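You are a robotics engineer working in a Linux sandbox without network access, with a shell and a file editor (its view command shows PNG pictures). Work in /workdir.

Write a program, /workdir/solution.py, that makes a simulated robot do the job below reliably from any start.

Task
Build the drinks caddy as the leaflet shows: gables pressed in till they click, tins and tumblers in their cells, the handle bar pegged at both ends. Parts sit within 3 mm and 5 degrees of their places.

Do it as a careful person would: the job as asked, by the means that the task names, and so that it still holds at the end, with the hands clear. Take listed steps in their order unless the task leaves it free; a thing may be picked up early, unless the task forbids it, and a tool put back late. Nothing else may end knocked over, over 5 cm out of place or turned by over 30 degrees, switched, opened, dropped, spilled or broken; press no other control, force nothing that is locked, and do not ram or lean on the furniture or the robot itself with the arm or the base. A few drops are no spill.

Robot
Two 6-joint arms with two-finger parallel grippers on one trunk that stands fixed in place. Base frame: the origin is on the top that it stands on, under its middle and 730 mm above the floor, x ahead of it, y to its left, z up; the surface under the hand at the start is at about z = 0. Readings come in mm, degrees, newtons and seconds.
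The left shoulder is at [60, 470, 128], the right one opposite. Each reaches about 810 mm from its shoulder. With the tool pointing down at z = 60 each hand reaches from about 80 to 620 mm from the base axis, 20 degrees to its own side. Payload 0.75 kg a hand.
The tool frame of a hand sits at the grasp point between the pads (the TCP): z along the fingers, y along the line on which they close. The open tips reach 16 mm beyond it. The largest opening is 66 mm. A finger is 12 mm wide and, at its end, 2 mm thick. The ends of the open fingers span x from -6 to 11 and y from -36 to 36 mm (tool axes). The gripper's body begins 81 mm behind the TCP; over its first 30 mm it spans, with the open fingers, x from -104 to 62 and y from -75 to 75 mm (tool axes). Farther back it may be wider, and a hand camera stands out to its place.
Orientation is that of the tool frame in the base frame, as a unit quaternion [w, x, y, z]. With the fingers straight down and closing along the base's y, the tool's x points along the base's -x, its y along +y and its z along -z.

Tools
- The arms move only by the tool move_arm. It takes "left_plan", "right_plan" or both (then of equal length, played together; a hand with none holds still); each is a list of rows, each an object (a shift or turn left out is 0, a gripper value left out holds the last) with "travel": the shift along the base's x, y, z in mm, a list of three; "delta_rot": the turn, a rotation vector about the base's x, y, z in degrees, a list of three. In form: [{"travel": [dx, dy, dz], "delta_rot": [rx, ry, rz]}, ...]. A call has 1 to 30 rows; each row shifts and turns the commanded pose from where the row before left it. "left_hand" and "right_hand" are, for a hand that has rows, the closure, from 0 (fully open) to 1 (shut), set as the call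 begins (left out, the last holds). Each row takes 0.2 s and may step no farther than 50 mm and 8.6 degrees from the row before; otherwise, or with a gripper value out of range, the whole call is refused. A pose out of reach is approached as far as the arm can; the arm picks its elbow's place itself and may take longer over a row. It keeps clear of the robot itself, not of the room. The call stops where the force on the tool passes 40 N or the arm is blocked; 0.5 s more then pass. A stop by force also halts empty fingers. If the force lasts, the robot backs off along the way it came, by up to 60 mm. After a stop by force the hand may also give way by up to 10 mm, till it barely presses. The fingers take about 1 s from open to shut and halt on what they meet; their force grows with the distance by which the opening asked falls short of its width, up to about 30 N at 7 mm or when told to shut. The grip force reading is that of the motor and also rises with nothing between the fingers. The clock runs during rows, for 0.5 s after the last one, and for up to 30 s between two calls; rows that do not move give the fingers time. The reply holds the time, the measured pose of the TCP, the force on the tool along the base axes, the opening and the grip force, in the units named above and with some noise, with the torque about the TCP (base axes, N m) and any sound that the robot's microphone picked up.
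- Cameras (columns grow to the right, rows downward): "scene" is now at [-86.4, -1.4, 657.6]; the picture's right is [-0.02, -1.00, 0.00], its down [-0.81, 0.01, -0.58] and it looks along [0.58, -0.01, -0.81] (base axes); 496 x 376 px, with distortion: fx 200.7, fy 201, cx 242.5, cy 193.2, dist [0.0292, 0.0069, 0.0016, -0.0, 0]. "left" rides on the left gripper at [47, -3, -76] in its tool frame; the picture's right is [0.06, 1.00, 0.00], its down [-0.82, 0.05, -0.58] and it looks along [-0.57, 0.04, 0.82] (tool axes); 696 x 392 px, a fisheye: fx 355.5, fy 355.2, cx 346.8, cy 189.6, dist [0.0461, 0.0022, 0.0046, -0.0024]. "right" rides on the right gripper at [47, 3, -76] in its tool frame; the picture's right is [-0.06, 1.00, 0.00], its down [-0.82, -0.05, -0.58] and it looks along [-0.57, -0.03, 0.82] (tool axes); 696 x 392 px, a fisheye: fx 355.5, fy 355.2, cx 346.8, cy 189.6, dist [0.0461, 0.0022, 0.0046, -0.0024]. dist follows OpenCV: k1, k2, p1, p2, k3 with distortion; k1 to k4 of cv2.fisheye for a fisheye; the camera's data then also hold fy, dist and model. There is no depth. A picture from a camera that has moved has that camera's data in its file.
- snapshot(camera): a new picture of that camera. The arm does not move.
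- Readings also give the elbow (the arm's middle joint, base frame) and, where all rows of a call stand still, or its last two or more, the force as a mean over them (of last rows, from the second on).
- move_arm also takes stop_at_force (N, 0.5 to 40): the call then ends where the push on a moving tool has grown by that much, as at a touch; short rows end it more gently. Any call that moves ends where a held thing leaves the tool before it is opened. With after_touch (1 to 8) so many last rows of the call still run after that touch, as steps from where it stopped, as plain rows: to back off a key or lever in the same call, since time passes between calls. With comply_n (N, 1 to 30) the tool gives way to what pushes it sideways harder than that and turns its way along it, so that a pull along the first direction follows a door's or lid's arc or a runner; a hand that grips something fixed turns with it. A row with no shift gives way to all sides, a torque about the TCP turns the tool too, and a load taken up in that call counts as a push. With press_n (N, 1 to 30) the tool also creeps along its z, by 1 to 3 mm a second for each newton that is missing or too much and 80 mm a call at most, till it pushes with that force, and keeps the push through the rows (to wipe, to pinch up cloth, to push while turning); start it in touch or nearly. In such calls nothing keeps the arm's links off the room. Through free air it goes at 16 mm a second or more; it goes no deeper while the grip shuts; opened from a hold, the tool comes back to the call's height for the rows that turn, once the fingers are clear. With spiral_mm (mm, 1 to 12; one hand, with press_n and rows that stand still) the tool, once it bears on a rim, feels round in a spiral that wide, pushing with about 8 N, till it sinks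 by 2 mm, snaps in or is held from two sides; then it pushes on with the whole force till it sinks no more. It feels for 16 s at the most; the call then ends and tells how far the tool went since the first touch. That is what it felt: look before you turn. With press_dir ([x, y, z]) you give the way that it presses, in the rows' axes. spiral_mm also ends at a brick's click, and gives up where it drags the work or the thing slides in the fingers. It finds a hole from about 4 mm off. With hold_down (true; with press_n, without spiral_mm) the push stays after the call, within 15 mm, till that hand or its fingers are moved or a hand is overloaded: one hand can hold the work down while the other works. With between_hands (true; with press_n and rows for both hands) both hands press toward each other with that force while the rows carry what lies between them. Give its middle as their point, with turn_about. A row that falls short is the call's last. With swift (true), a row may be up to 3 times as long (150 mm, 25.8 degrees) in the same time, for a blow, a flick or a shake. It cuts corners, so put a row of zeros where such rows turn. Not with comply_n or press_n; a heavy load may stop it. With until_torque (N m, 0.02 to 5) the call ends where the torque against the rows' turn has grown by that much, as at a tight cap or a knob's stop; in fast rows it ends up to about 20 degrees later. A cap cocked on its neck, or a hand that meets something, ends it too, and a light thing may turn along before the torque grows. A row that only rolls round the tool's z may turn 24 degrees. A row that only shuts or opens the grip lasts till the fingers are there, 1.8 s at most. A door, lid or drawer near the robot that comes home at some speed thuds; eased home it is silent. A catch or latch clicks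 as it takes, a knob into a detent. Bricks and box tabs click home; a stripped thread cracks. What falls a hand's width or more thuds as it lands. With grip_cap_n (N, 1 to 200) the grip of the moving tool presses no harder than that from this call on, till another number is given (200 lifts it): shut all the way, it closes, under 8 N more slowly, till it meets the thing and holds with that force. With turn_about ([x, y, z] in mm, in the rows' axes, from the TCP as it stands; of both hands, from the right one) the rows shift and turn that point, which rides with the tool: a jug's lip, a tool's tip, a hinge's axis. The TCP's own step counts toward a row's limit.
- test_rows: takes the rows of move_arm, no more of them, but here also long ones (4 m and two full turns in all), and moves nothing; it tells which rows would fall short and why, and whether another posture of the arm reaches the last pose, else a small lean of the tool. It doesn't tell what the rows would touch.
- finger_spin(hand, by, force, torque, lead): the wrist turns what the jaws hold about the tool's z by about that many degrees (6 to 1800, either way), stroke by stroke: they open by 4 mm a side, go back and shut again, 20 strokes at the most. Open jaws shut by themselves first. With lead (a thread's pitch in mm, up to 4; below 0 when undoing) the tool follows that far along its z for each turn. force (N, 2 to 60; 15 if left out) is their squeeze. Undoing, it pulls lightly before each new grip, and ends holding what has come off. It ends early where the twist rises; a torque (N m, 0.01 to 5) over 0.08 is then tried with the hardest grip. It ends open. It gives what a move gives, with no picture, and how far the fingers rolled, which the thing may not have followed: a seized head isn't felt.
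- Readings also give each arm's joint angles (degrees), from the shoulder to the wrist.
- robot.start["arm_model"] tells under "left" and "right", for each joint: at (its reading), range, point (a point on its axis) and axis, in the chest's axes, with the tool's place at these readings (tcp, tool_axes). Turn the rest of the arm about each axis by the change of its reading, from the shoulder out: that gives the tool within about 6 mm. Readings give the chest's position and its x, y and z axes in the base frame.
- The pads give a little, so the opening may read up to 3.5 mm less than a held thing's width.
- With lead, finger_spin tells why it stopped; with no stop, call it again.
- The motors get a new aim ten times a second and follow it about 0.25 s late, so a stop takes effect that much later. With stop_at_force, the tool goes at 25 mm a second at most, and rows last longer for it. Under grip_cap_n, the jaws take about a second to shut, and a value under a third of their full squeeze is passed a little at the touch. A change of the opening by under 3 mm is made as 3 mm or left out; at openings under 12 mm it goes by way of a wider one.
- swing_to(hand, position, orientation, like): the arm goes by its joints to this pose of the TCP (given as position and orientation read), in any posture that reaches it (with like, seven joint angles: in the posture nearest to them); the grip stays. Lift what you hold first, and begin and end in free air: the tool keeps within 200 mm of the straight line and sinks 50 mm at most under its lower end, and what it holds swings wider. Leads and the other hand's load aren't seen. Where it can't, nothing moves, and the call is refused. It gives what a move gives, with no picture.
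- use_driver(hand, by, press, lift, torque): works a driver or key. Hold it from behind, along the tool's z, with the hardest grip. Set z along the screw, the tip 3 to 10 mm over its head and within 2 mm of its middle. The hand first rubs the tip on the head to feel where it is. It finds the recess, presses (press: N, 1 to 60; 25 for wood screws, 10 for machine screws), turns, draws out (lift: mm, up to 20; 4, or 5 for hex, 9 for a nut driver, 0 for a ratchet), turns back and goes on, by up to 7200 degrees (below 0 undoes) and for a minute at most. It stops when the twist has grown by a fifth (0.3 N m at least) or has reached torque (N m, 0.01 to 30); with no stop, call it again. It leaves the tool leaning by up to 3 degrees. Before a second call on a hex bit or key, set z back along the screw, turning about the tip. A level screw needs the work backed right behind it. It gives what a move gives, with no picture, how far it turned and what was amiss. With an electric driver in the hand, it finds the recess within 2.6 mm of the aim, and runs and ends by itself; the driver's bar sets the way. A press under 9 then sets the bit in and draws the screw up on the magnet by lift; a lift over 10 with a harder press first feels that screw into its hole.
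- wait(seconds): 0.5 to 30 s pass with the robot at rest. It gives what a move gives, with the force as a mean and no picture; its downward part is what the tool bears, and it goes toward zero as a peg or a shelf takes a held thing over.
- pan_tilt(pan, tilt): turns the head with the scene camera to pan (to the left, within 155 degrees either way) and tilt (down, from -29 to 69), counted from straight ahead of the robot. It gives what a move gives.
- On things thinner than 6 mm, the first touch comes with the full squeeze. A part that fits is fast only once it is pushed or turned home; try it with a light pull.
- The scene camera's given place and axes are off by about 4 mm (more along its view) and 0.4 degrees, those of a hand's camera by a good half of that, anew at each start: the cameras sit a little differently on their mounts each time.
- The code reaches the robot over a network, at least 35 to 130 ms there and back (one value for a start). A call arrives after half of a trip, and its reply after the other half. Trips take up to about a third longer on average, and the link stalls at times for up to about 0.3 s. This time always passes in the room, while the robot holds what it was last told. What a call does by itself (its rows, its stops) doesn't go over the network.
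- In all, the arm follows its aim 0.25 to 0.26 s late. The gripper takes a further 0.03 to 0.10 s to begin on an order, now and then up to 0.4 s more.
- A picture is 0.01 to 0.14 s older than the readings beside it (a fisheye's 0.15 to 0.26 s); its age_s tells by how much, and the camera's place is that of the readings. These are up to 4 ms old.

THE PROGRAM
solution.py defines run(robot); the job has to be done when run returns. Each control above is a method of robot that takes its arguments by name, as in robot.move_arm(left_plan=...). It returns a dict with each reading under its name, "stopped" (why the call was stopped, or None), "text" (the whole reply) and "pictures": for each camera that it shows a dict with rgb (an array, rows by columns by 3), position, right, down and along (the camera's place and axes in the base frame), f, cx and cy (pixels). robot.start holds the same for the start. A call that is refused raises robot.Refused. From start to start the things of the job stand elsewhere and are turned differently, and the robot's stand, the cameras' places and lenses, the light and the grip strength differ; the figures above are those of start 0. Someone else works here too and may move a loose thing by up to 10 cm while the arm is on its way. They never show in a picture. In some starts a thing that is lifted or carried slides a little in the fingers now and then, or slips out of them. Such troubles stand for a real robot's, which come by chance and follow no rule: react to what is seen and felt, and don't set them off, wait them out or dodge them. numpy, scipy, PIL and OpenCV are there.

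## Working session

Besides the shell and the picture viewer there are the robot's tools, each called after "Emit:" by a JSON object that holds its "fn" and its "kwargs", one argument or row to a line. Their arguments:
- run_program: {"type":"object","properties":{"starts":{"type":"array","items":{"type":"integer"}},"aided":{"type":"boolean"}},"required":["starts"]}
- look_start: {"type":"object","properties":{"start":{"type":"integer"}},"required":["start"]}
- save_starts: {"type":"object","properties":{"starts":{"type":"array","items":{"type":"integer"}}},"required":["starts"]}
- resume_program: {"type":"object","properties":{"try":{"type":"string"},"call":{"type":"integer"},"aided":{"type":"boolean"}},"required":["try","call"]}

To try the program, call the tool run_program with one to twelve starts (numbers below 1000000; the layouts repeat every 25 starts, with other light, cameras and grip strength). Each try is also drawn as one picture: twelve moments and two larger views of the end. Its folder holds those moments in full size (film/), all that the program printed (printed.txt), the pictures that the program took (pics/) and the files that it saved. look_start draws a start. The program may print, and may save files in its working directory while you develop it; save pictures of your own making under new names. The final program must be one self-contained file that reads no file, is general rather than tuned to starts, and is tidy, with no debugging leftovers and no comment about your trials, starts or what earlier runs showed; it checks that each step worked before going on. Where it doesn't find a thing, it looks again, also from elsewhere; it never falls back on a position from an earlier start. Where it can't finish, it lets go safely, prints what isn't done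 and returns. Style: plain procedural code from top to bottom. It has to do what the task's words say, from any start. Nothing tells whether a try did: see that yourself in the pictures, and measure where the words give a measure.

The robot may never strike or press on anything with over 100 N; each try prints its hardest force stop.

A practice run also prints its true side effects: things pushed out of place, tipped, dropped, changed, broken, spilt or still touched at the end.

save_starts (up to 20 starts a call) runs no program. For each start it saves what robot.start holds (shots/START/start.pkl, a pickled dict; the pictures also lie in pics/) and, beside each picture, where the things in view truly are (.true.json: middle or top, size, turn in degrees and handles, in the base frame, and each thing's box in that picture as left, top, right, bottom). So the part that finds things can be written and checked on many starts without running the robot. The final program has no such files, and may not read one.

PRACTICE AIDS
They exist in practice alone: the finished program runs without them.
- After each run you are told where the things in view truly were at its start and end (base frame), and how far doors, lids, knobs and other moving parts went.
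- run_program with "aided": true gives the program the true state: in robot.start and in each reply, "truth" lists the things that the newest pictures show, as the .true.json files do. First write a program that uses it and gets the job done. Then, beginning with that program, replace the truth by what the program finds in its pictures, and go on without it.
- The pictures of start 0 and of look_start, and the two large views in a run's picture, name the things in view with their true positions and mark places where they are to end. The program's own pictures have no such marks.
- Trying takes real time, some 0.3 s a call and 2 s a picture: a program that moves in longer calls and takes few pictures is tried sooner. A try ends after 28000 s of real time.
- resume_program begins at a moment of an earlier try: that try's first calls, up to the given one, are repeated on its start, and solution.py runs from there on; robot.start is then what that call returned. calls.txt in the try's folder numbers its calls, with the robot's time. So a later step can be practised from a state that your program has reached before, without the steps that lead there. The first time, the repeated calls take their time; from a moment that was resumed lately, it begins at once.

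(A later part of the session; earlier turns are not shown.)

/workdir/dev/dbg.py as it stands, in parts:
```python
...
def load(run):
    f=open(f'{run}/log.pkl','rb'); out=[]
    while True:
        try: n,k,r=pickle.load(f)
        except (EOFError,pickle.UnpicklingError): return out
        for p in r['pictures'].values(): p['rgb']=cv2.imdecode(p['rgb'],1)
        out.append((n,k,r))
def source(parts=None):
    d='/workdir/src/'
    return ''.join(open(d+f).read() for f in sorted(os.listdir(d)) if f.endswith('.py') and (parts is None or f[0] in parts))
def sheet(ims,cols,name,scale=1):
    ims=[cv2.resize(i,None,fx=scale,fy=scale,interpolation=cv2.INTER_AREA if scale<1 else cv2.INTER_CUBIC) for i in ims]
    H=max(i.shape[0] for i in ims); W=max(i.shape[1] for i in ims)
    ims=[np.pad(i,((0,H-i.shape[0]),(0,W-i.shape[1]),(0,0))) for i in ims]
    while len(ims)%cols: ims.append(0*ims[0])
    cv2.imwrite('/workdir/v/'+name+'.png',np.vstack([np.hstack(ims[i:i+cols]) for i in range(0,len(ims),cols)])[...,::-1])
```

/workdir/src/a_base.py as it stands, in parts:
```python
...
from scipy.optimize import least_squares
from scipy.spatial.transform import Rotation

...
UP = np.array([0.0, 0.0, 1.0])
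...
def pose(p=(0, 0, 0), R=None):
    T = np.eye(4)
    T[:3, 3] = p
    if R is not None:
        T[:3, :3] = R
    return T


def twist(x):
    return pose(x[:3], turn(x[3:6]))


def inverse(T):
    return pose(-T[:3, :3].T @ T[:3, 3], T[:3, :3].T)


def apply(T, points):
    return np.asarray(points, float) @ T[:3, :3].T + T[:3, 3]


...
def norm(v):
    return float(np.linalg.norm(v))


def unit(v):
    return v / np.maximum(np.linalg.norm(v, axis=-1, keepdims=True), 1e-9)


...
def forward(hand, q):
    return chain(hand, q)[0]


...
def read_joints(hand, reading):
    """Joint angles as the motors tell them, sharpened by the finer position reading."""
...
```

View /workdir/v/a.png

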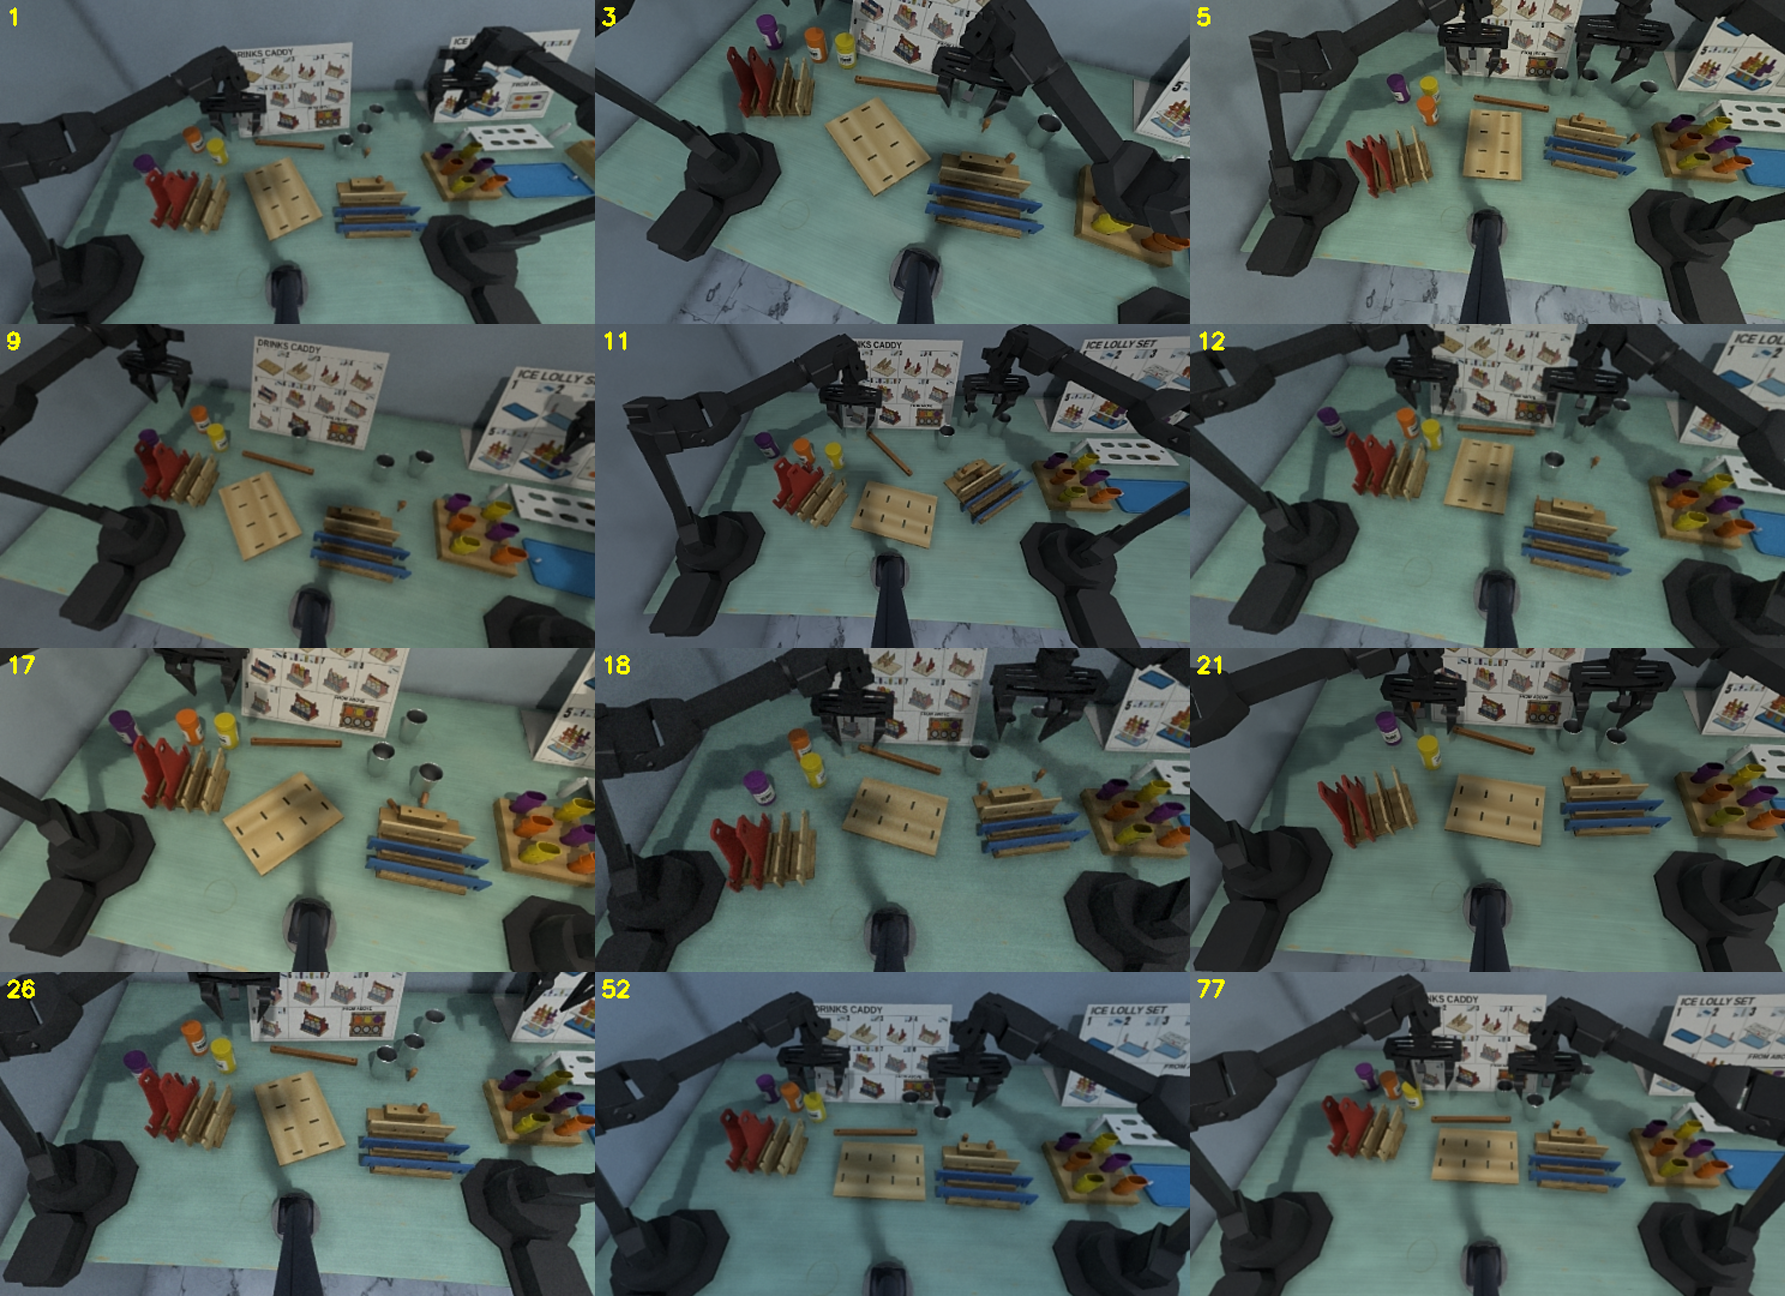

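```bash
cd /workdir; git init -q . 2>/dev/null; mv src/b_motion.py src/d_motion.py
sed -i 's/^from scipy.spatial.transform import Rotation/from scipy.spatial import ConvexHull\nfrom scipy.spatial.transform import Rotation/' src/a_base.py
cat > src/b_shapes.py <<'E'


# ---------------------------------------------------------------- shapes
#
# A shape is a union of convex pieces. It has marks along its outer edges: a point, the edge's
# direction and the normals of the two faces that meet there.

def box(x0, x1, y0, y1, z0, z1):
    return np.array(list(itertools.product((x0, x1), (y0, y1), (z0, z1))), float)


def slab(*corners):
    """A piece of 6 mm board, from its outline in x and z."""
    return np.array([[x, y, z] for x, z in corners for y in (-3, 3)], float)


def round_piece(*rings, sides=24):
    """A turned piece, from radii and heights."""
    angles = np.arange(sides) * 2 * math.pi / sides
    return np.array([[r * math.cos(a), r * math.sin(a), z] for r, z in rings for a in angles])


def depth_in(shape, points):
    """How far points lie outside a shape (near corners, somewhat less); negative inside."""
    heights = points @ shape.planes[:, :3].T + shape.planes[:, 3]
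    return np.maximum.reduceat(heights, shape.firsts, axis=1).min(1)


def make_shape(colour, pieces, spacing=5.0):
    planes, firsts, marks = [], [], []
    for corners in pieces:
        hull = ConvexHull(corners)
        firsts.append(len(planes))
        planes += list(hull.equations[np.unique(hull.equations.round(4) + 0, axis=0, return_index=True)[1]])
        for i, j in itertools.product(range(len(hull.simplices)) if spacing else (), range(3)):
            one, two = hull.equations[i, :3], hull.equations[hull.neighbors[i, j], :3]
            if i < hull.neighbors[i, j] and one @ two < 0.9999:
                a, b = corners[np.delete(hull.simplices[i], j)]
                count = max(1, round(norm(b - a) / spacing))
                marks += [[a + (b - a) * (k + 0.5) / count, unit(b - a), one, two] for k in range(count)]
    corners = np.vstack(pieces)
    shape = Record(colour=colour, planes=np.array(planes), firsts=np.array(firsts), corners=corners,
                   low=corners.min(0), high=corners.max(0))
    point, along, one, two = np.array(marks).reshape(-1, 4, 3).transpose(1, 0, 2)
    cosine = (one * two).sum(1, keepdims=True)
    probes = (one + two, 0.5 * one - unit(two - cosine * one), 0.5 * two - unit(one - cosine * two))
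    keep = np.all([depth_in(shape, point + 0.2 * probe) > 0 for probe in probes], axis=0)
    shape.marks, shape.along, shape.one, shape.two = point[keep], along[keep], one[keep], two[keep]
    return shape


def notched(length, notches, from_top):
    """A 50 mm board with half-laps."""
    root, rim, lead = (25, 50, 46) if from_top else (25, 0, 4)
    pieces = [box(-length / 2, length / 2, -3, 3, root, 50 - rim)]
    ends = [-length / 2] + [x + side * 3.3 for x in notches for side in (-1, 1)] + [length / 2]
    for a, b in zip(ends[::2], ends[1::2]):
        cut_a, cut_b = 1.7 * (a > ends[0]), 1.7 * (b < ends[-1])
        pieces.append(slab((a, root), (b, root), (a, lead), (b, lead), (a + cut_a, rim), (b - cut_b, rim)))
    return pieces


def floor_pieces():
    strips = [box(-117, 117, a, b, -12, 0) for a, b in ((-83, -45.3), (-20.7, 20.7), (45.3, 83))]
    ends = [-117] + [x + side * 3.3 for x in (-99, -33, 33, 99) for side in (-1, 1)] + [117]
    return strips + [box(a, b, y - 12.3, y + 12.3, -12, 0) for a, b in zip(ends[::2], ends[1::2]) for y in (-33, 33)]


def cheeks(length, slots):
    return [box(-length / 2, length / 2, y + side * 3.8, y + side * 9.8, 10, 28) for y in slots for side in (-1, 1)]


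HOLE_HEIGHT = 128.0
TABS = [box(x - 12, x + 12, -3, 3, -11, 0) for x in (-33, 33)]
NECK = [slab((-40, 50), (40, 50), (-21, 119.5), (21, 119.5)),
        box(-21, -8.5, -3, 3, 119.5, 136.5), box(8.5, 21, -3, 3, 119.5, 136.5),
        slab((-21, 136.5), (21, 136.5), (-21, 139), (21, 139), (-13, 147), (13, 147))]
PLATE_SLOTS = (-67.5, -22.5, 22.5, 67.5)
RAIL_SLOTS = (0, -45, -90)
BAR_SECTIONS = ((-126, 6), (-122, 8), (122, 8), (126, 6))
SHAPES = {
    "floor": make_shape("wood", floor_pieces()),
    "divider": make_shape("wood", notched(162, (-66, 0, 66), True) + TABS),
    "gable": make_shape("red", notched(162, (-66, 66), True) + TABS + NECK),
    "middle rail": make_shape("wood", notched(190, (-33, 33), False)),
    "side rail": make_shape("blue", notched(230, (-99, -33, 33, 99), False)),
    "bar": make_shape("brown", [np.vstack([box(x, x, -r, r, -r, r)[:4] for x, r in BAR_SECTIONS])]),
    "peg": make_shape("brown", [round_piece((8, 4), (8, 26), sides=16),
                                round_piece((2, -26), (3, -22), (3, 4), sides=16)], 3.0),
    "orange tin": make_shape("orange", [round_piece((26.5, 0), (26.5, 88))]),
    "lemon tin": make_shape("yellow", [round_piece((26.5, 0), (26.5, 88))]),
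    "berry tin": make_shape("purple", [round_piece((26.5, 0), (26.5, 88))]),
    "tumbler": make_shape("steel", [round_piece((22, 0), (26.8, 84))]),
    "plate rack": make_shape("wood", [box(-58, 58, -83, 83, 0, 10)] + cheeks(104, PLATE_SLOTS), 8.0),
    "rail rack": make_shape("wood", [box(-87, 87, -103, 65, 0, 10), box(-50, 50, 36, 62, 10, 42)]
                            + cheeks(164, RAIL_SLOTS), 8.0),
}
FINGER = np.array([[x, y, z] for xs, ys, z in (((-4, 9), (0, 2.5), 16.5), ((-17, 19), (0, 15), -22),
                                               ((-29, 30), (4, 25), -52), ((-29, 30), (4, 25), -70))
                   for x in xs for y in ys], float)
FINGERS = [make_shape("dark", [FINGER * [1, side, 1]], 8.0) for side in (-1, 1)]
PALM = make_shape("dark", [box(-32, 32, -77, 77, -118, -68), box(30, 64, -14, 14, -92, -70),
                           box(-106, -30, -24, 24, -138, -82), box(-38, 38, -38, 38, -200, -118)], 12.0)


def new_body(kind, T=None, shape=None):
    return Record(kind=kind, shape=shape or SHAPES[kind], T=T)


def gripper_bodies(T, opening):
    fingers = [new_body("finger", T @ pose([0, side * opening / 2, 0]), shape) for side, shape in zip((-1, 1), FINGERS)]
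    return fingers + [new_body("palm", T, PALM)]


def cast(bodies, eye, rays):
    """For each ray: how far it gets, the number of the body that it meets (-1 for none) and the normal there."""
    reach, met, normals = np.full(len(rays), 1e4), np.full(len(rays), -1), np.tile(UP, (len(rays), 1))
    for number, body in enumerate(bodies):
        shape = body.shape
        origin, local = apply(inverse(body.T), eye), rays @ body.T[:3, :3] + 1e-9
        low, high = (shape.low - origin) / local, (shape.high - origin) / local
        near = np.flatnonzero(np.maximum(np.minimum(low, high).max(1), 0) < np.maximum(low, high).min(1))
        if not len(near):
            continue
        slopes = local[near] @ shape.planes[:, :3].T
        crossings = -(shape.planes[:, :3] @ origin + shape.planes[:, 3]) / slopes
        entries = np.where(slopes < 0, crossings, -1e6)
        enter = np.maximum.reduceat(entries, shape.firsts, axis=1)
        leave = np.minimum.reduceat(np.where(slopes > 0, crossings, 1e6), shape.firsts, axis=1)
        first = np.where((enter < leave) & (enter > 0), enter, 1e6).min(1)
        hit = first < reach[near]
        faces = np.abs(entries[hit] - first[hit, None]).argmin(1)
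        reach[near[hit]], met[near[hit]] = first[hit], number
        normals[near[hit]] = shape.planes[faces, :3] @ body.T[:3, :3].T
    return reach, met, normals
E
cat > src/c_vision.py <<'E'


# ---------------------------------------------------------------- pictures

def project(view, points):
    """Pixels of points in the base frame."""
    x, y, z = np.moveaxis((points - view.T[:3, 3]) @ view.T[:3, :3], -1, 0)
    k = view.dist
    if view.fisheye:
        r = np.hypot(x, y) + 1e-9
        t = np.arctan2(r, z)
        scale = t * np.polyval([k[3], k[2], k[1], k[0], 1], t * t) / r
        a, b = x * scale, y * scale
    else:
        x, y = (x / np.maximum(z, 1)).clip(-2, 2), (y / np.maximum(z, 1)).clip(-2, 2)
        rr = x * x + y * y
        scale = np.polyval([k[4], k[1], k[0], 1], rr)
        a = x * scale + 2 * k[2] * x * y + k[3] * (rr + 2 * x * x)
        b = y * scale + 2 * k[3] * x * y + k[2] * (rr + 2 * y * y)
    return np.stack([a, b], -1) * view.focus + view.centre


def rays_through(view, pixels):
    K = np.array([[view.focus[0], 0, view.centre[0]], [0, view.focus[1], view.centre[1]], [0, 0, 1]])
    undistort = cv2.fisheye.undistortPoints if view.fisheye else cv2.undistortPoints
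    flat = undistort(np.asarray(pixels, float).reshape(-1, 1, 2), K, view.dist)[:, 0]
    return unit(np.c_[flat, np.ones(len(flat))]) @ view.T[:3, :3].T


def given_pose(picture):
    u, _, v = np.linalg.svd(np.array([picture["right"], picture["down"], picture["along"]]).T)
    return pose(picture["position"], u @ v)


def new_view(camera, picture, T, screens):
    """A picture with its camera's pose and the parts of the robot that screen things in it."""
    return Record(camera=camera, T=T, screens=screens, rgb=picture["rgb"].astype(np.float32),
                  focus=np.array([picture["f"], picture["fy"]]), centre=np.array([picture["cx"], picture["cy"]]),
                  dist=np.array(picture["dist"], float), fisheye=picture["model"] == "fisheye")


def in_picture(view, pixels, border=0):
    return ((pixels > border) & (pixels < np.array(view.rgb.shape[1::-1]) - 1 - border)).all(-1)


def sample(image, pixels):
    flat = pixels.reshape(len(pixels), -1, 2).astype(np.float32)
    values = cv2.remap(image, flat, None, cv2.INTER_LINEAR, borderMode=cv2.BORDER_REPLICATE)
    return values.reshape(pixels.shape[:-1] + image.shape[2:])


def hue_of(rgb):
    """Red and blue against green, which shade leaves about the same."""
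    logs = np.log(rgb + 6)
    return logs[..., ::2] - logs[..., 1:2]
E
cat > dev/ov.py <<'E'
import sys; sys.path.insert(0,'/workdir/dev')
from dbg import *
exec(source('abcd'))
def draw(view,bodies,scale=2,col=(0,255,255)):
    im=cv2.resize(view.rgb.clip(0,255).astype(np.uint8),None,fx=scale,fy=scale,interpolation=cv2.INTER_CUBIC)
    eye=view.T[:3,3]
    for b in bodies:
        s=b.shape; p=apply(b.T,s.marks); r=unit(p-eye); f1=((s.one@b.T[:3,:3].T)*r).sum(1)<0; f2=((s.two@b.T[:3,:3].T)*r).sum(1)<0
        ok=np.where((s.one*s.two).sum(1)>.9,f1!=f2,f1|f2)
        d=cast(bodies,eye,r)[0]; ok&=d>np.linalg.norm(p-eye,axis=1)-1
        for u in project(view,p[ok]):
            if abs(u).max()<3000: cv2.circle(im,tuple(int(c) for c in np.round(((u+.5)*scale-.5)*16)),14,col,-1,cv2.LINE_AA,4)
    return im[::-1,::-1].copy() if view.fisheye else im
E
cat > /tmp/s.py <<'E'
exec(open('/workdir/dev/ov.py').read())
L=load('runs/006_start2'); ims=[]
MT={'left':[-0.39,-1.07,0.51,-0.34,0.1,0.08],'right':[-1.1,0.49,-0.14,-0.3,0.04,0.04]}
for n,k,r in L:
    if n=='note': tag=k.get('tag','')
    if n in('move_arm','start'): last=r
    if n=='snapshot' and tag.startswith('open') and k['camera']!='scene':
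        h=k['camera']; P=r['pictures'][h]; T=forward(h,read_joints(h,last)); X=inverse(T)@given_pose(P)@twist(np.array(MT[h]))
        print(tag,h,last[h+'_grip_width'])
        v=new_view(h,P,X,[]); v.rgb=v.rgb*1.7; ims.append(draw(v,gripper_bodies(np.eye(4),last[h+'_grip_width'])[:2],1))
sheet(ims[:2]+ims[4:6]+ims[-4:-2],2,'a')
for k,s in SHAPES.items(): print(k,len(s.planes),len(s.marks))
E
time python /tmp/s.py
```

```text
open66 left 65.9
open66 right 65.9
open50 left 50.0
open50 right 50.0
open40 left 40.0
open40 right 40.0
open30 left 30.0
open30 right 30.0
open20 left 20.0
open20 right 20.0
open12 left 11.8
open12 right 11.8
open6 left 5.9
open6 right 5.9
open0 left 0.0
open0 right 0.0
floor 78 540
divider 48 264
gable 66 330
middle rail 28 238
side rail 44 314
bar 14 244
peg 52 336
orange tin 26 480
lemon tin 26 480
berry tin 26 480
tumbler 26 456
plate rack 54 432
rail rack 48 522
real	0m1.483s
user	0m1.376s
sys	0m0.166s
```

View /workdir/v/a.png

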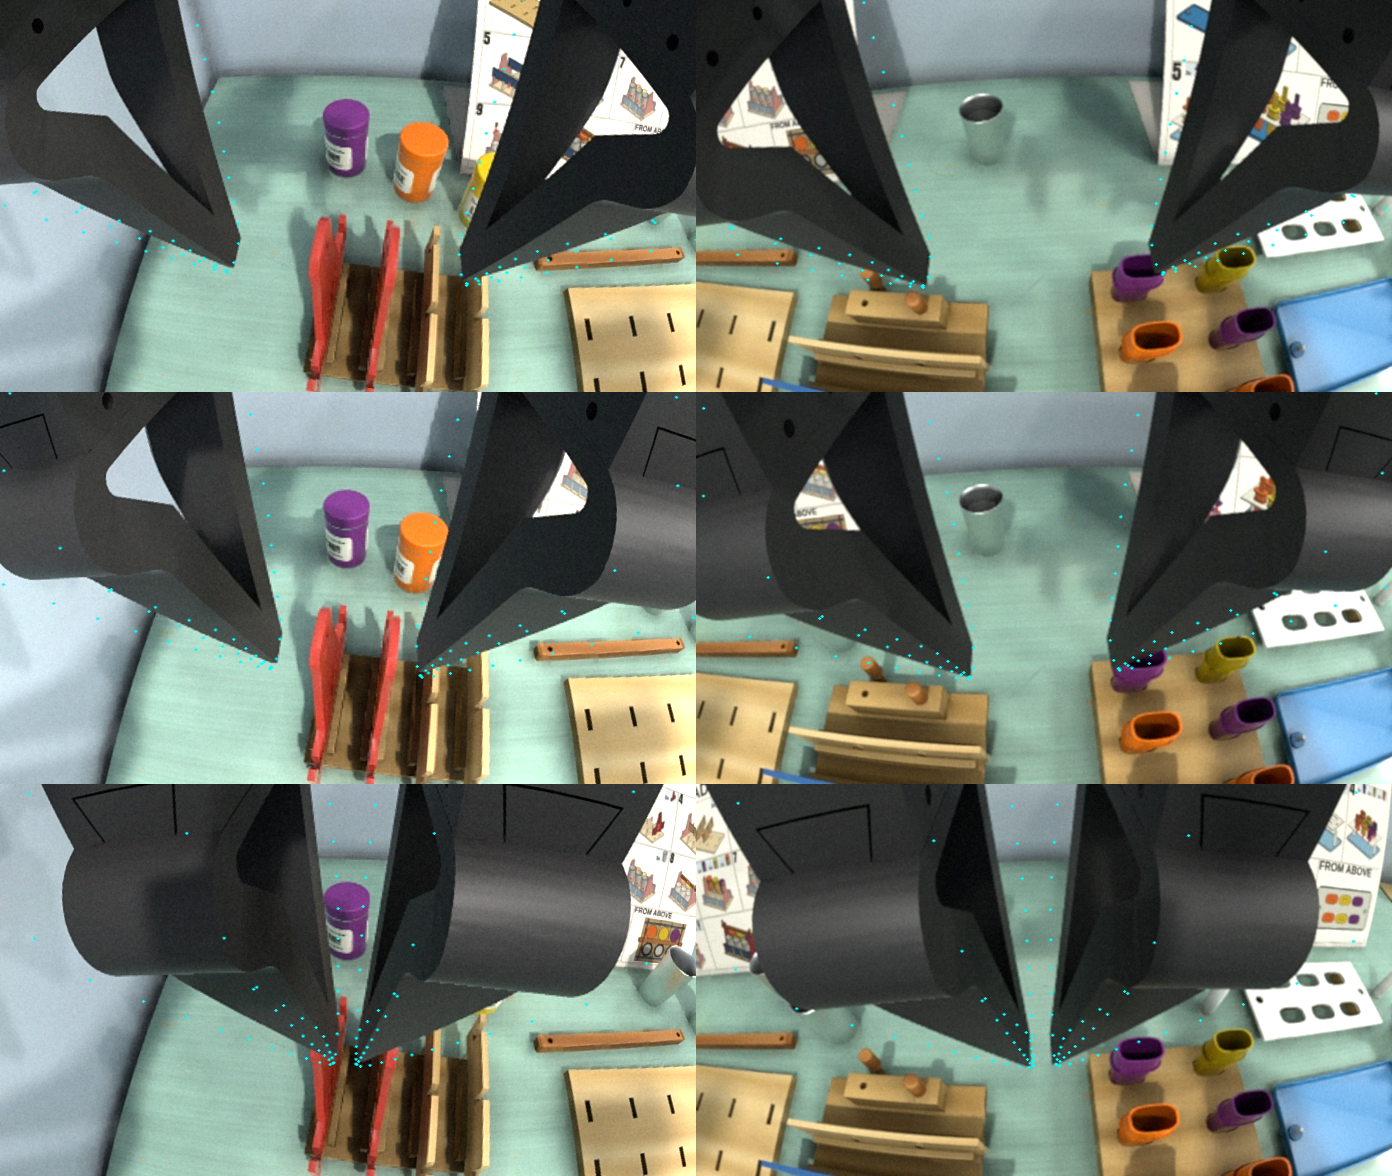

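```bash
cd /workdir; cat >> dev/ov.py <<'E'
import json
KIND={'caddy floor':'floor','handle bar':'bar','handle peg':'peg','orange powder tin':'orange tin','lemon powder tin':'lemon tin','berry powder tin':'berry tin','steel tumbler':'tumbler'}
def from_truth(things,racks=True):
    out=[]; seen=set()
    for t in things:
        k=KIND.get(t['name'],t['name']); c=np.array(t['centre'],float)
        if k not in SHAPES or (k,tuple(c)) in seen: continue
        seen.add((k,tuple(c)))
        R=rz(t['yaw']+(90 if k in('divider','gable') else 0)); s=SHAPES[k]
        b=new_body(k,pose(c-R@((s.low+s.high)/2),R)); b.tilt=t['tilt']; out.append(b)
    if racks:
        m=[b for b in out if b.kind=='middle rail']; sr=[b for b in out if b.kind=='side rail']
        if m and sr:
            T=m[0].T.copy(); T[2,3]=0
            if apply(inverse(T),sr[0].T[:3,3])[1]>0: T=T@pose(R=rz(180))
            out.append(new_body('rail rack',T))
        d=sorted([b for b in out if b.kind=='divider'],key=lambda b:b.T[1,3])
        if len(d)==2:
            T=d[0].T.copy(); T[2,3]=0
            if T[1,1]<0: T=T@pose(R=rz(180))
            out.append(new_body('plate rack',T@pose([0,67.5,0])))
    return out
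def shot(s):
    S=pickle.load(open(f'/workdir/shots/{s}/start.pkl','rb')); th=[]
    for c in ['scene','left','right']: th+=json.load(open(f'/workdir/shots/{s}/pics/000_{c}.true.json'))['things']
    return S,from_truth(th)
SHOTS=list(range(30))+list(range(50,55))+list(range(75,80))
E
cat > /tmp/s.py <<'E'
exec(open('/workdir/dev/ov.py').read())
st={}
for s in SHOTS:
    S,B=shot(s); P=S['pictures']['scene']; v=new_view('scene',P,given_pose(P),[])
    H,W=v.rgb.shape[:2]; px=np.stack(np.meshgrid(np.arange(W),np.arange(H)),-1).reshape(-1,2)
    r=rays_through(v,px); d,m,n=cast(B,v.T[:3,3],r); m=m.reshape(H,W); hue=hue_of(v.rgb); g=v.T[:3,3]-r*(v.T[2,3]/r[:,2:])
    tb=((m.ravel()<0)&(g[:,0]>100)&(g[:,0]<450)&(abs(g[:,1])<350)).reshape(H,W)&(v.rgb[...,1]>60)
    t=np.median(hue[tb],0); lum=np.median(v.rgb[tb][:,1]); st.setdefault('table',[]).append(np.r_[t,hue[tb].std(0),lum])
    gain=np.exp(np.array([-0.25,-0.1])-t); rgb=v.rgb*[gain[0],1,gain[1]]; hue=hue_of(rgb)
    for i,b in enumerate(B):
        k=ndimage.binary_erosion(m==i,iterations=1)
        if k.sum()>8:
            q=np.percentile(hue[k],[16,50,84],axis=0); st.setdefault(b.kind,[]).append(np.r_[q[1],(q[2]-q[0])/2,np.median(rgb[k].max(1))/lum])
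for k,x in st.items(): x=np.array(x); q=np.percentile(x,[10,50,90],axis=0); print(k.ljust(12),len(x),q[1],q[0,:2],q[2,:2])
E
time python /tmp/s.py
```

```text
table        40 [ -0.23  -0.07   0.07   0.05 113.  ] [-0.26 -0.14] [-0.17 -0.03]
floor        40 [ 0.09 -0.35  0.02  0.04  1.1 ] [ 0.08 -0.36] [ 0.09 -0.34]
divider      80 [ 0.1  -0.38  0.03  0.05  0.73] [ 0.07 -0.43] [ 0.13 -0.35]
side rail    80 [-0.39  0.3   0.1   0.07  0.69] [-0.45 -0.03] [-0.17  0.34]
peg          78 [ 0.21 -0.43  0.09  0.13  0.7 ] [ 0.1 -0.6] [ 0.28 -0.32]
middle rail  40 [ 0.1  -0.35  0.02  0.05  0.72] [ 0.08 -0.38] [ 0.12 -0.33]
bar          40 [ 0.25 -0.45  0.1   0.12  0.68] [ 0.14 -0.49] [ 0.28 -0.4 ]
orange tin   40 [ 0.44 -0.64  0.28  0.41  0.92] [ 0.24 -0.85] [ 0.52 -0.33]
tumbler      120 [-0.23 -0.09  0.08  0.05  0.72] [-0.25 -0.1 ] [-0.16 -0.07]
lemon tin    40 [ 0.04 -1.03  0.06  0.65  1.01] [ 0.01 -1.38] [ 0.06 -0.69]
berry tin    40 [0.36 0.5  0.3  0.35 0.49] [0.17 0.29] [0.49 0.62]
gable        40 [ 0.93 -0.23  0.18  0.07  0.64] [ 0.86 -0.26] [ 0.96 -0.19]
rail rack    40 [ 0.12 -0.4   0.06  0.12  0.65] [ 0.1  -0.42] [ 0.13 -0.35]
plate rack   40 [ 0.27 -0.39  0.4   0.13  0.63] [ 0.18 -0.43] [ 0.48 -0.35]
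real	0m17.199s
user	0m33.212s
sys	0m0.577s
```

```bash
cd /workdir; cat >> src/c_vision.py <<'E'


HUES = {"table": (-0.23, -0.07), "wood": (0.13, -0.44), "brown": (0.34, -0.56), "red": (0.9, -0.2),
        "blue": (-0.5, 0.36), "orange": (0.6, -0.95), "yellow": (0.06, -1.3), "purple": (0.5, 0.66)}


def likeness(rgb, colour):
    """From 0 to 1: how well pixels agree with a material."""
    if colour not in HUES:
        return np.full(rgb.shape[:-1], 0.5)
    usual = np.array(HUES[colour])
    size, way = norm(usual), unit(usual)
    miss = hue_of(rgb) - usual
    along = miss @ way
    spread = (along / np.where(along > 0, 0.4 * size, 0.24 * size)) ** 2
    spread += (miss @ [-way[1], way[0]] / (0.04 + 0.07 * size)) ** 2
    return 1 / (1 + (spread / 4) ** 2)


def table_gains(view, bodies):
    """The gains that give the bare table its usual hue; None where too little of it shows."""
    height, width = view.rgb.shape[:2]
    pixels = np.stack(np.meshgrid(np.arange(6, width, 12), np.arange(6, height, 12)), -1).reshape(-1, 2)
    rays = rays_through(view, pixels)
    ground = view.T[:3, 3] - rays * view.T[2, 3] / np.minimum(rays[:, 2:], -1e-3)
    rgb = sample(cv2.blur(view.rgb, (5, 5)), pixels)
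    bare = (ground[:, 0] > 60) & (ground[:, 0] < 500) & (np.abs(ground[:, 1]) < 420)
    bare &= (cast(bodies + view.screens, view.T[:3, 3], rays)[1] < 0) & (rgb[:, 1] > 55) & (rgb[:, 1] < 230)
    bare &= np.linalg.norm(hue_of(rgb) - HUES["table"], axis=1) < 0.22
    if bare.sum() < 40:
        return None
    red, blue = np.exp(1.06 * (HUES["table"] - np.median(hue_of(rgb[bare]), axis=0)))
    return np.array([red, 1, blue], np.float32)


# ---------------------------------------------------------------- fitting shapes to edges

def freedom(spread, bodies=(), views=(), frame=None):
    """A way in which some bodies and cameras may be off together: three shifts and three turns in a frame."""
    frame = (list(bodies) + list(views))[0].T if frame is None else frame
    return Record(spread=np.array(spread, float), bodies=list(bodies), views=list(views), frame=frame.copy())


def among(thing, things):
    return any(thing is other for other in things)


def visible_marks(view, body, scene):
    """The body's edge marks that should show in a picture, and what should lie on their two sides."""
    shape, R, eye = body.shape, body.T[:3, :3], view.T[:3, 3]
    points = apply(body.T, shape.marks)
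    distance = np.linalg.norm(points - eye, axis=1)
    sight = (points - eye) / distance[:, None]
    one, two = shape.one @ R.T, shape.two @ R.T
    front_one, front_two = (one * sight).sum(1) < 0, (two * sight).sum(1) < 0
    across = np.cross(sight, shape.along @ R.T)
    pixels = project(view, points)
    keep = np.where((one * two).sum(1) > 0.9, front_one != front_two, front_one | front_two)
    keep &= in_picture(view, pixels, 4) & (np.linalg.norm(across, axis=1) > 0.25) & (sight @ view.T[:3, 2] > 0.3)
    keep = np.flatnonzero(keep)
    keep = keep[np.unique(pixels[keep] // 3, axis=0, return_index=True)[1]]
    if len(keep) < 3:
        return None
    points, distance, sight, across = points[keep], distance[keep], sight[keep], unit(across[keep])
    across *= np.sign((across * (one + two)[keep]).sum(1))[:, None]
    aside = across * 1.2 / view.focus[0]
    reach, met, normals = cast(scene, eye, unit(np.vstack([sight - aside, sight + aside])))
    reach, met, normals = reach.reshape(2, -1), met.reshape(2, -1), normals.reshape(2, -1, 3)
    colours = np.array([other.shape.colour for other in scene] + ["table"])[met]
    flush = (colours[0] == colours[1]) & ((normals[0] * normals[1]).sum(1) > 0.95) & (np.abs(reach[0] - reach[1]) < 4)
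    keep = (met[0] == [other is body for other in scene].index(True)) & ~flush & (colours[1] != "dark")
    keep &= (reach.min(0) > distance - 3 - 0.03 * distance)
    if keep.sum() < 3:
        return None
    return Record(view=view, body=body, points=points[keep], across=across[keep] * distance[keep, None] / view.focus[0],
                  along=np.cross(sight, across)[keep] * distance[keep, None] / view.focus[0],
                  same=(colours[0] == colours[1])[keep], lit=(normals[0, :, 2] - normals[1, :, 2])[keep])


def find_edges(marks, reach):
    """Adds to each mark the three likeliest edges on a line across it: offsets in pixels, and weights."""
    view, colour = marks.view, marks.body.shape.colour
    pixels = project(view, marks.points)
    tangent = unit(project(view, marks.points + marks.along) - pixels)
    marks.normal = tangent[:, ::-1] * [1, -1]
    marks.normal *= np.sign((marks.normal * (project(view, marks.points + marks.across) - pixels)).sum(1))[:, None]
    offsets = np.arange(-reach - 3, reach + 3.1, 0.5)
    lines = pixels[:, None] + marks.normal[:, None] * offsets[:, None]
    rgb = np.mean([sample(view.rgb, lines + k * tangent[:, None]) for k in (-1.2, 0, 1.2)], axis=0)
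    slope = np.linalg.norm(ndimage.gaussian_filter1d(rgb, 1.3, axis=1, order=1), axis=2)
    before, here, after = slope[:, 4:-6], slope[:, 5:-5], slope[:, 6:-4]
    inner, outer = rgb[:, 1:-9], rgb[:, 9:-1]
    contrast = here / (12 + (inner + outer).mean(2) / 2)
    weights = ((here > before) & (here >= after)) * contrast ** 2 / (contrast ** 2 + 0.04 ** 2)
    brighter = np.tanh(5 * np.log((inner.sum(2) + 20) / (outer.sum(2) + 20)))
    shading = 0.5 + 0.5 * brighter * np.tanh(3 * marks.lit + 0.6)[:, None]
    own = likeness(rgb, colour)
    weights *= (0.03 + own[:, 1:-9]) * np.where(marks.same[:, None], shading, 1 - 0.9 * own[:, 9:-1])
    weights *= in_picture(view, lines[:, 5:-5], 2)
    best = np.argsort(-weights, axis=1)[:, :3]
    fine = offsets[5:-5] + (0.25 * (before - after) / np.minimum(before - 2 * here + after, -1e-6)).clip(-0.3, 0.3)
    marks.offsets, marks.weights = np.take_along_axis(fine, best, 1), np.take_along_axis(weights, best, 1)
    return marks


def edge_slopes(marks, freedoms):
    """How many pixels each mark moves across its edge for each usual error of the freedoms."""
    pixels = project(marks.view, marks.points)
    pull = np.stack([((project(marks.view, marks.points + 0.1 * axis) - pixels) * marks.normal).sum(1) * 10
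                     for axis in np.eye(3)], 1)
    blocks = []
    for free in freedoms:
        R, sign = free.frame[:3, :3], among(marks.body, free.bodies) - among(marks.view, free.views)
        lever = np.radians(np.cross(marks.points - free.frame[:3, 3], pull))
        blocks.append(sign * np.hstack([pull @ R, lever @ R]) * free.spread)
    return np.hstack(blocks)


def best_step(slopes, offsets, weights, so_far, reach):
    """The errors that lay most marks on edges, and the information on them."""
    def shares(x, blur):
        miss = offsets - (x @ slopes.T)[..., None]
        return weights * np.exp(-0.5 * (miss / blur) ** 2)

    def merit(x, blur):
        return 0.3 * np.log(0.1 + shares(x, blur).sum(-1)).sum(-1) - 0.5 * ((x + so_far) ** 2).sum(-1)

    def climb(x, blurs):
        for blur in blurs:
            share = shares(x, blur)
            share /= 0.1 + share.sum(1, keepdims=True)
            scale = 0.3 / blur ** 2
            information = scale * (slopes.T * share.sum(1)) @ slopes + np.eye(len(x))
            x = np.linalg.solve(information, scale * slopes.T @ (share * offsets).sum(1) - so_far)
        return x, information

    blurs = list(np.geomspace(max(reach / 4, 1), 0.6, 7)) + [0.6] * 2
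    starts = [np.zeros(len(so_far))]
    if reach > 5:
        ways = np.linalg.svd(slopes, full_matrices=False)
        spans = np.minimum(1.3, 0.45 * reach * math.sqrt(len(slopes)) / (ways.S[:4] + 1e-9))
        tries = np.random.default_rng(0).normal(size=(400, len(spans))) * spans @ ways.Vh[:4]
        starts += list(tries[np.argsort(-merit(tries, blurs[0]))[:8]])
    return max((climb(x, blurs) for x in starts), key=lambda found: merit(found[0], 0.8))


def fit(views, bodies, scene, freedoms, reaches=(12, 4, 3)):
    """Moves bodies and cameras, within the freedoms, till the edges agree with the pictures."""
    so_far, information, found = np.zeros(6 * len(freedoms)), np.eye(6 * len(freedoms)), []
    for reach in reaches:
        found = [visible_marks(view, body, scene + view.screens) for view in views for body in bodies]
        found = [find_edges(marks, reach) for marks in found if marks]
        if not found:
            break
        slopes = [edge_slopes(marks, freedoms) for marks in found]
        step, information = best_step(np.vstack(slopes), np.vstack([marks.offsets for marks in found]),
                                      np.vstack([marks.weights for marks in found]), so_far, reach)
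        so_far += step
        for marks, slope in zip(found, slopes):
            marks.hits = ((np.abs(marks.offsets - (slope @ step)[:, None]) < 1.1) & (marks.weights > 0.15)).any(1)
        for free, errors in zip(freedoms, step.reshape(-1, 6)):
            change = free.frame @ twist(errors * free.spread) @ inverse(free.frame)
            for thing in free.bodies + free.views + [part for view in free.views for part in view.screens]:
                thing.T = change @ thing.T
            free.frame = change @ free.frame
    doubts = np.sqrt(np.diag(np.linalg.inv(information))).reshape(-1, 6) * [free.spread for free in freedoms]
    return Record(marks=found, information=information, errors=so_far.reshape(-1, 6), doubts=doubts)


def support(result, body):
    """The share of a body's expected edges that the pictures showed."""
    hits = [marks.hits for marks in result.marks if marks.body is body]
    return sum(hit.sum() for hit in hits) / (sum(len(hit) for hit in hits) + 5)
E
cat >> dev/ov.py <<'E'
def show(view,res,scale=2,gain=1.3):
    im=cv2.resize((view.rgb*gain).clip(0,255).astype(np.uint8),None,fx=scale,fy=scale,interpolation=cv2.INTER_CUBIC)
    for m in res.marks:
        if m.view is view:
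            for u,h in zip(project(view,m.points),m.hits):
                cv2.circle(im,tuple(int(c) for c in np.round(((u+.5)*scale-.5)*16)),14,(0,255,255) if h else (255,0,255),-1,cv2.LINE_AA,4)
    return im[::-1,::-1].copy() if view.fisheye else im
CAL={'left':([0.73,-0.07,-0.14,-1.58,0.9,0.03],[-0.39,-1.07,0.51,-0.34,0.1,0.08]),'right':([-0.69,-0.21,0.12,1.51,-0.07,-2.66],[-1.1,0.49,-0.14,-0.3,0.04,0.04])}
def log_views(run,cal=CAL):
    L=load(run); out=[]; tag=''
    for n,k,r in L:
        if n=='note': tag=k.get('tag','')
        if 'left_position' in r: last=r
        if n=='snapshot':
            h=k['camera']; P=r['pictures'][h]; Ts={g:forward(g,read_joints(g,last)+cal[g][0]) for g in HANDS}; scr=[]
            for g in HANDS: scr+=gripper_bodies(Ts[g],last[g+'_grip_width'])[:2 if g==h else 3]
            T=given_pose(P) if h=='scene' else Ts[h]@inverse(forward(h,read_joints(h,last)))@given_pose(P)@twist(np.array(cal[h][1]))
            v=new_view(h,P,T,scr); v.tag=tag; v.tools=Ts; out.append(v)
    return out
E
cat > /tmp/s.py <<'E'
exec(open('/workdir/dev/ov.py').read())
S,B=shot(2); V=log_views('runs/007_start2')
for v in V:
    g=table_gains(v,B); print(v.tag,g)
    if g is not None: v.rgb=v.rgb*g
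ims=[]
for vs,kinds in ((V[:4],('plate rack','divider','gable')),(V[8:12],('rail rack','middle rail','side rail','peg'))):
    bs=[b for b in B if b.kind in kinds]
    fr=[freedom([4,4,.5,.2,.2,2],bs)]+[freedom([1.5,1.5,.5,1.5,1.5,1],[b]) for b in bs]+[freedom([.6]*3+[.15]*3,views=[v]) for v in vs]
    T0=[b.T.copy() for b in bs]; t=time.time()
    r=fit(vs,bs,B,fr); print(time.time()-t)
    for b,T in zip(bs,T0): print(b.kind,gap(T,b.T),round(support(r,b),2))
    print(r.errors[-4:])
    ims+=[show(v,r) for v in vs]
sheet([i[:,250:1150] for i in ims[:4]],2,'a'); sheet([i[:,250:1150] for i in ims[4:]],2,'b')
E
time python /tmp/s.py
```

```text
rack [0.95 1.   1.04]
rack [0.94 1.   1.04]
rack [0.94 1.   1.03]
rack [0.94 1.   1.03]
tin [0.94 1.   1.04]
tin [0.92 1.   1.05]
bar [0.93 1.   1.03]
bar [0.95 1.   1.04]
rrack [0.97 1.   1.03]
rrack [0.97 1.   1.04]
rrack [0.96 1.   1.03]
rrack [0.94 1.   1.03]
peg [0.97 1.   1.03]
peg [0.97 1.   1.03]
tumbler [0.97 1.   1.03]
tumbler [0.97 1.   1.03]
0.3651697635650635
divider [-0.56 -0.47 -0.48 -0.05 -0.31  0.85] 0.81
divider [-0.61  0.06 -0.47  0.29 -0.37  0.91] 0.85
gable [-1.65  0.5   0.16  0.24 -0.21  0.85] 0.65
plate rack [-3.33 -0.48  1.12  0.26 -0.84  0.82] 0.49
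[[ 0.29  0.71 -0.05  1.02 -0.26 -0.5 ]
 [-0.62 -0.17  0.43  0.09  0.24  0.23]
 [-0.33  0.18  0.49 -0.22  0.01  0.12]
 [ 0.08 -0.18 -0.55  0.13 -0.06  0.38]]
0.4149472713470459
side rail [-0.33  0.59 -0.83  0.3   0.63 -0.31] 0.83
peg [ 0.07 -0.29 -2.05 -0.46  1.69 -0.14] 0.81
side rail [-0.18  0.04 -0.52  0.19  0.41 -0.23] 0.82
peg [-0.1  -0.09 -1.84  0.1   0.92 -0.16] 0.62
middle rail [-0.16  0.52 -0.78  0.4   0.21 -0.15] 0.9
rail rack [ 0.99 -1.51 -1.82 -1.42 -0.55  0.23] 0.53
[[-0.49  0.23 -0.37  0.08  0.27 -0.21]
 [-0.06  0.38 -0.68  0.5  -0.07  0.68]
 [ 0.01  0.08 -0.36  0.57  0.04 -0.19]
 [-0.7   0.2   0.04  0.1   0.68  0.77]]
real	0m2.106s
user	0m2.779s
sys	0m0.207s
```

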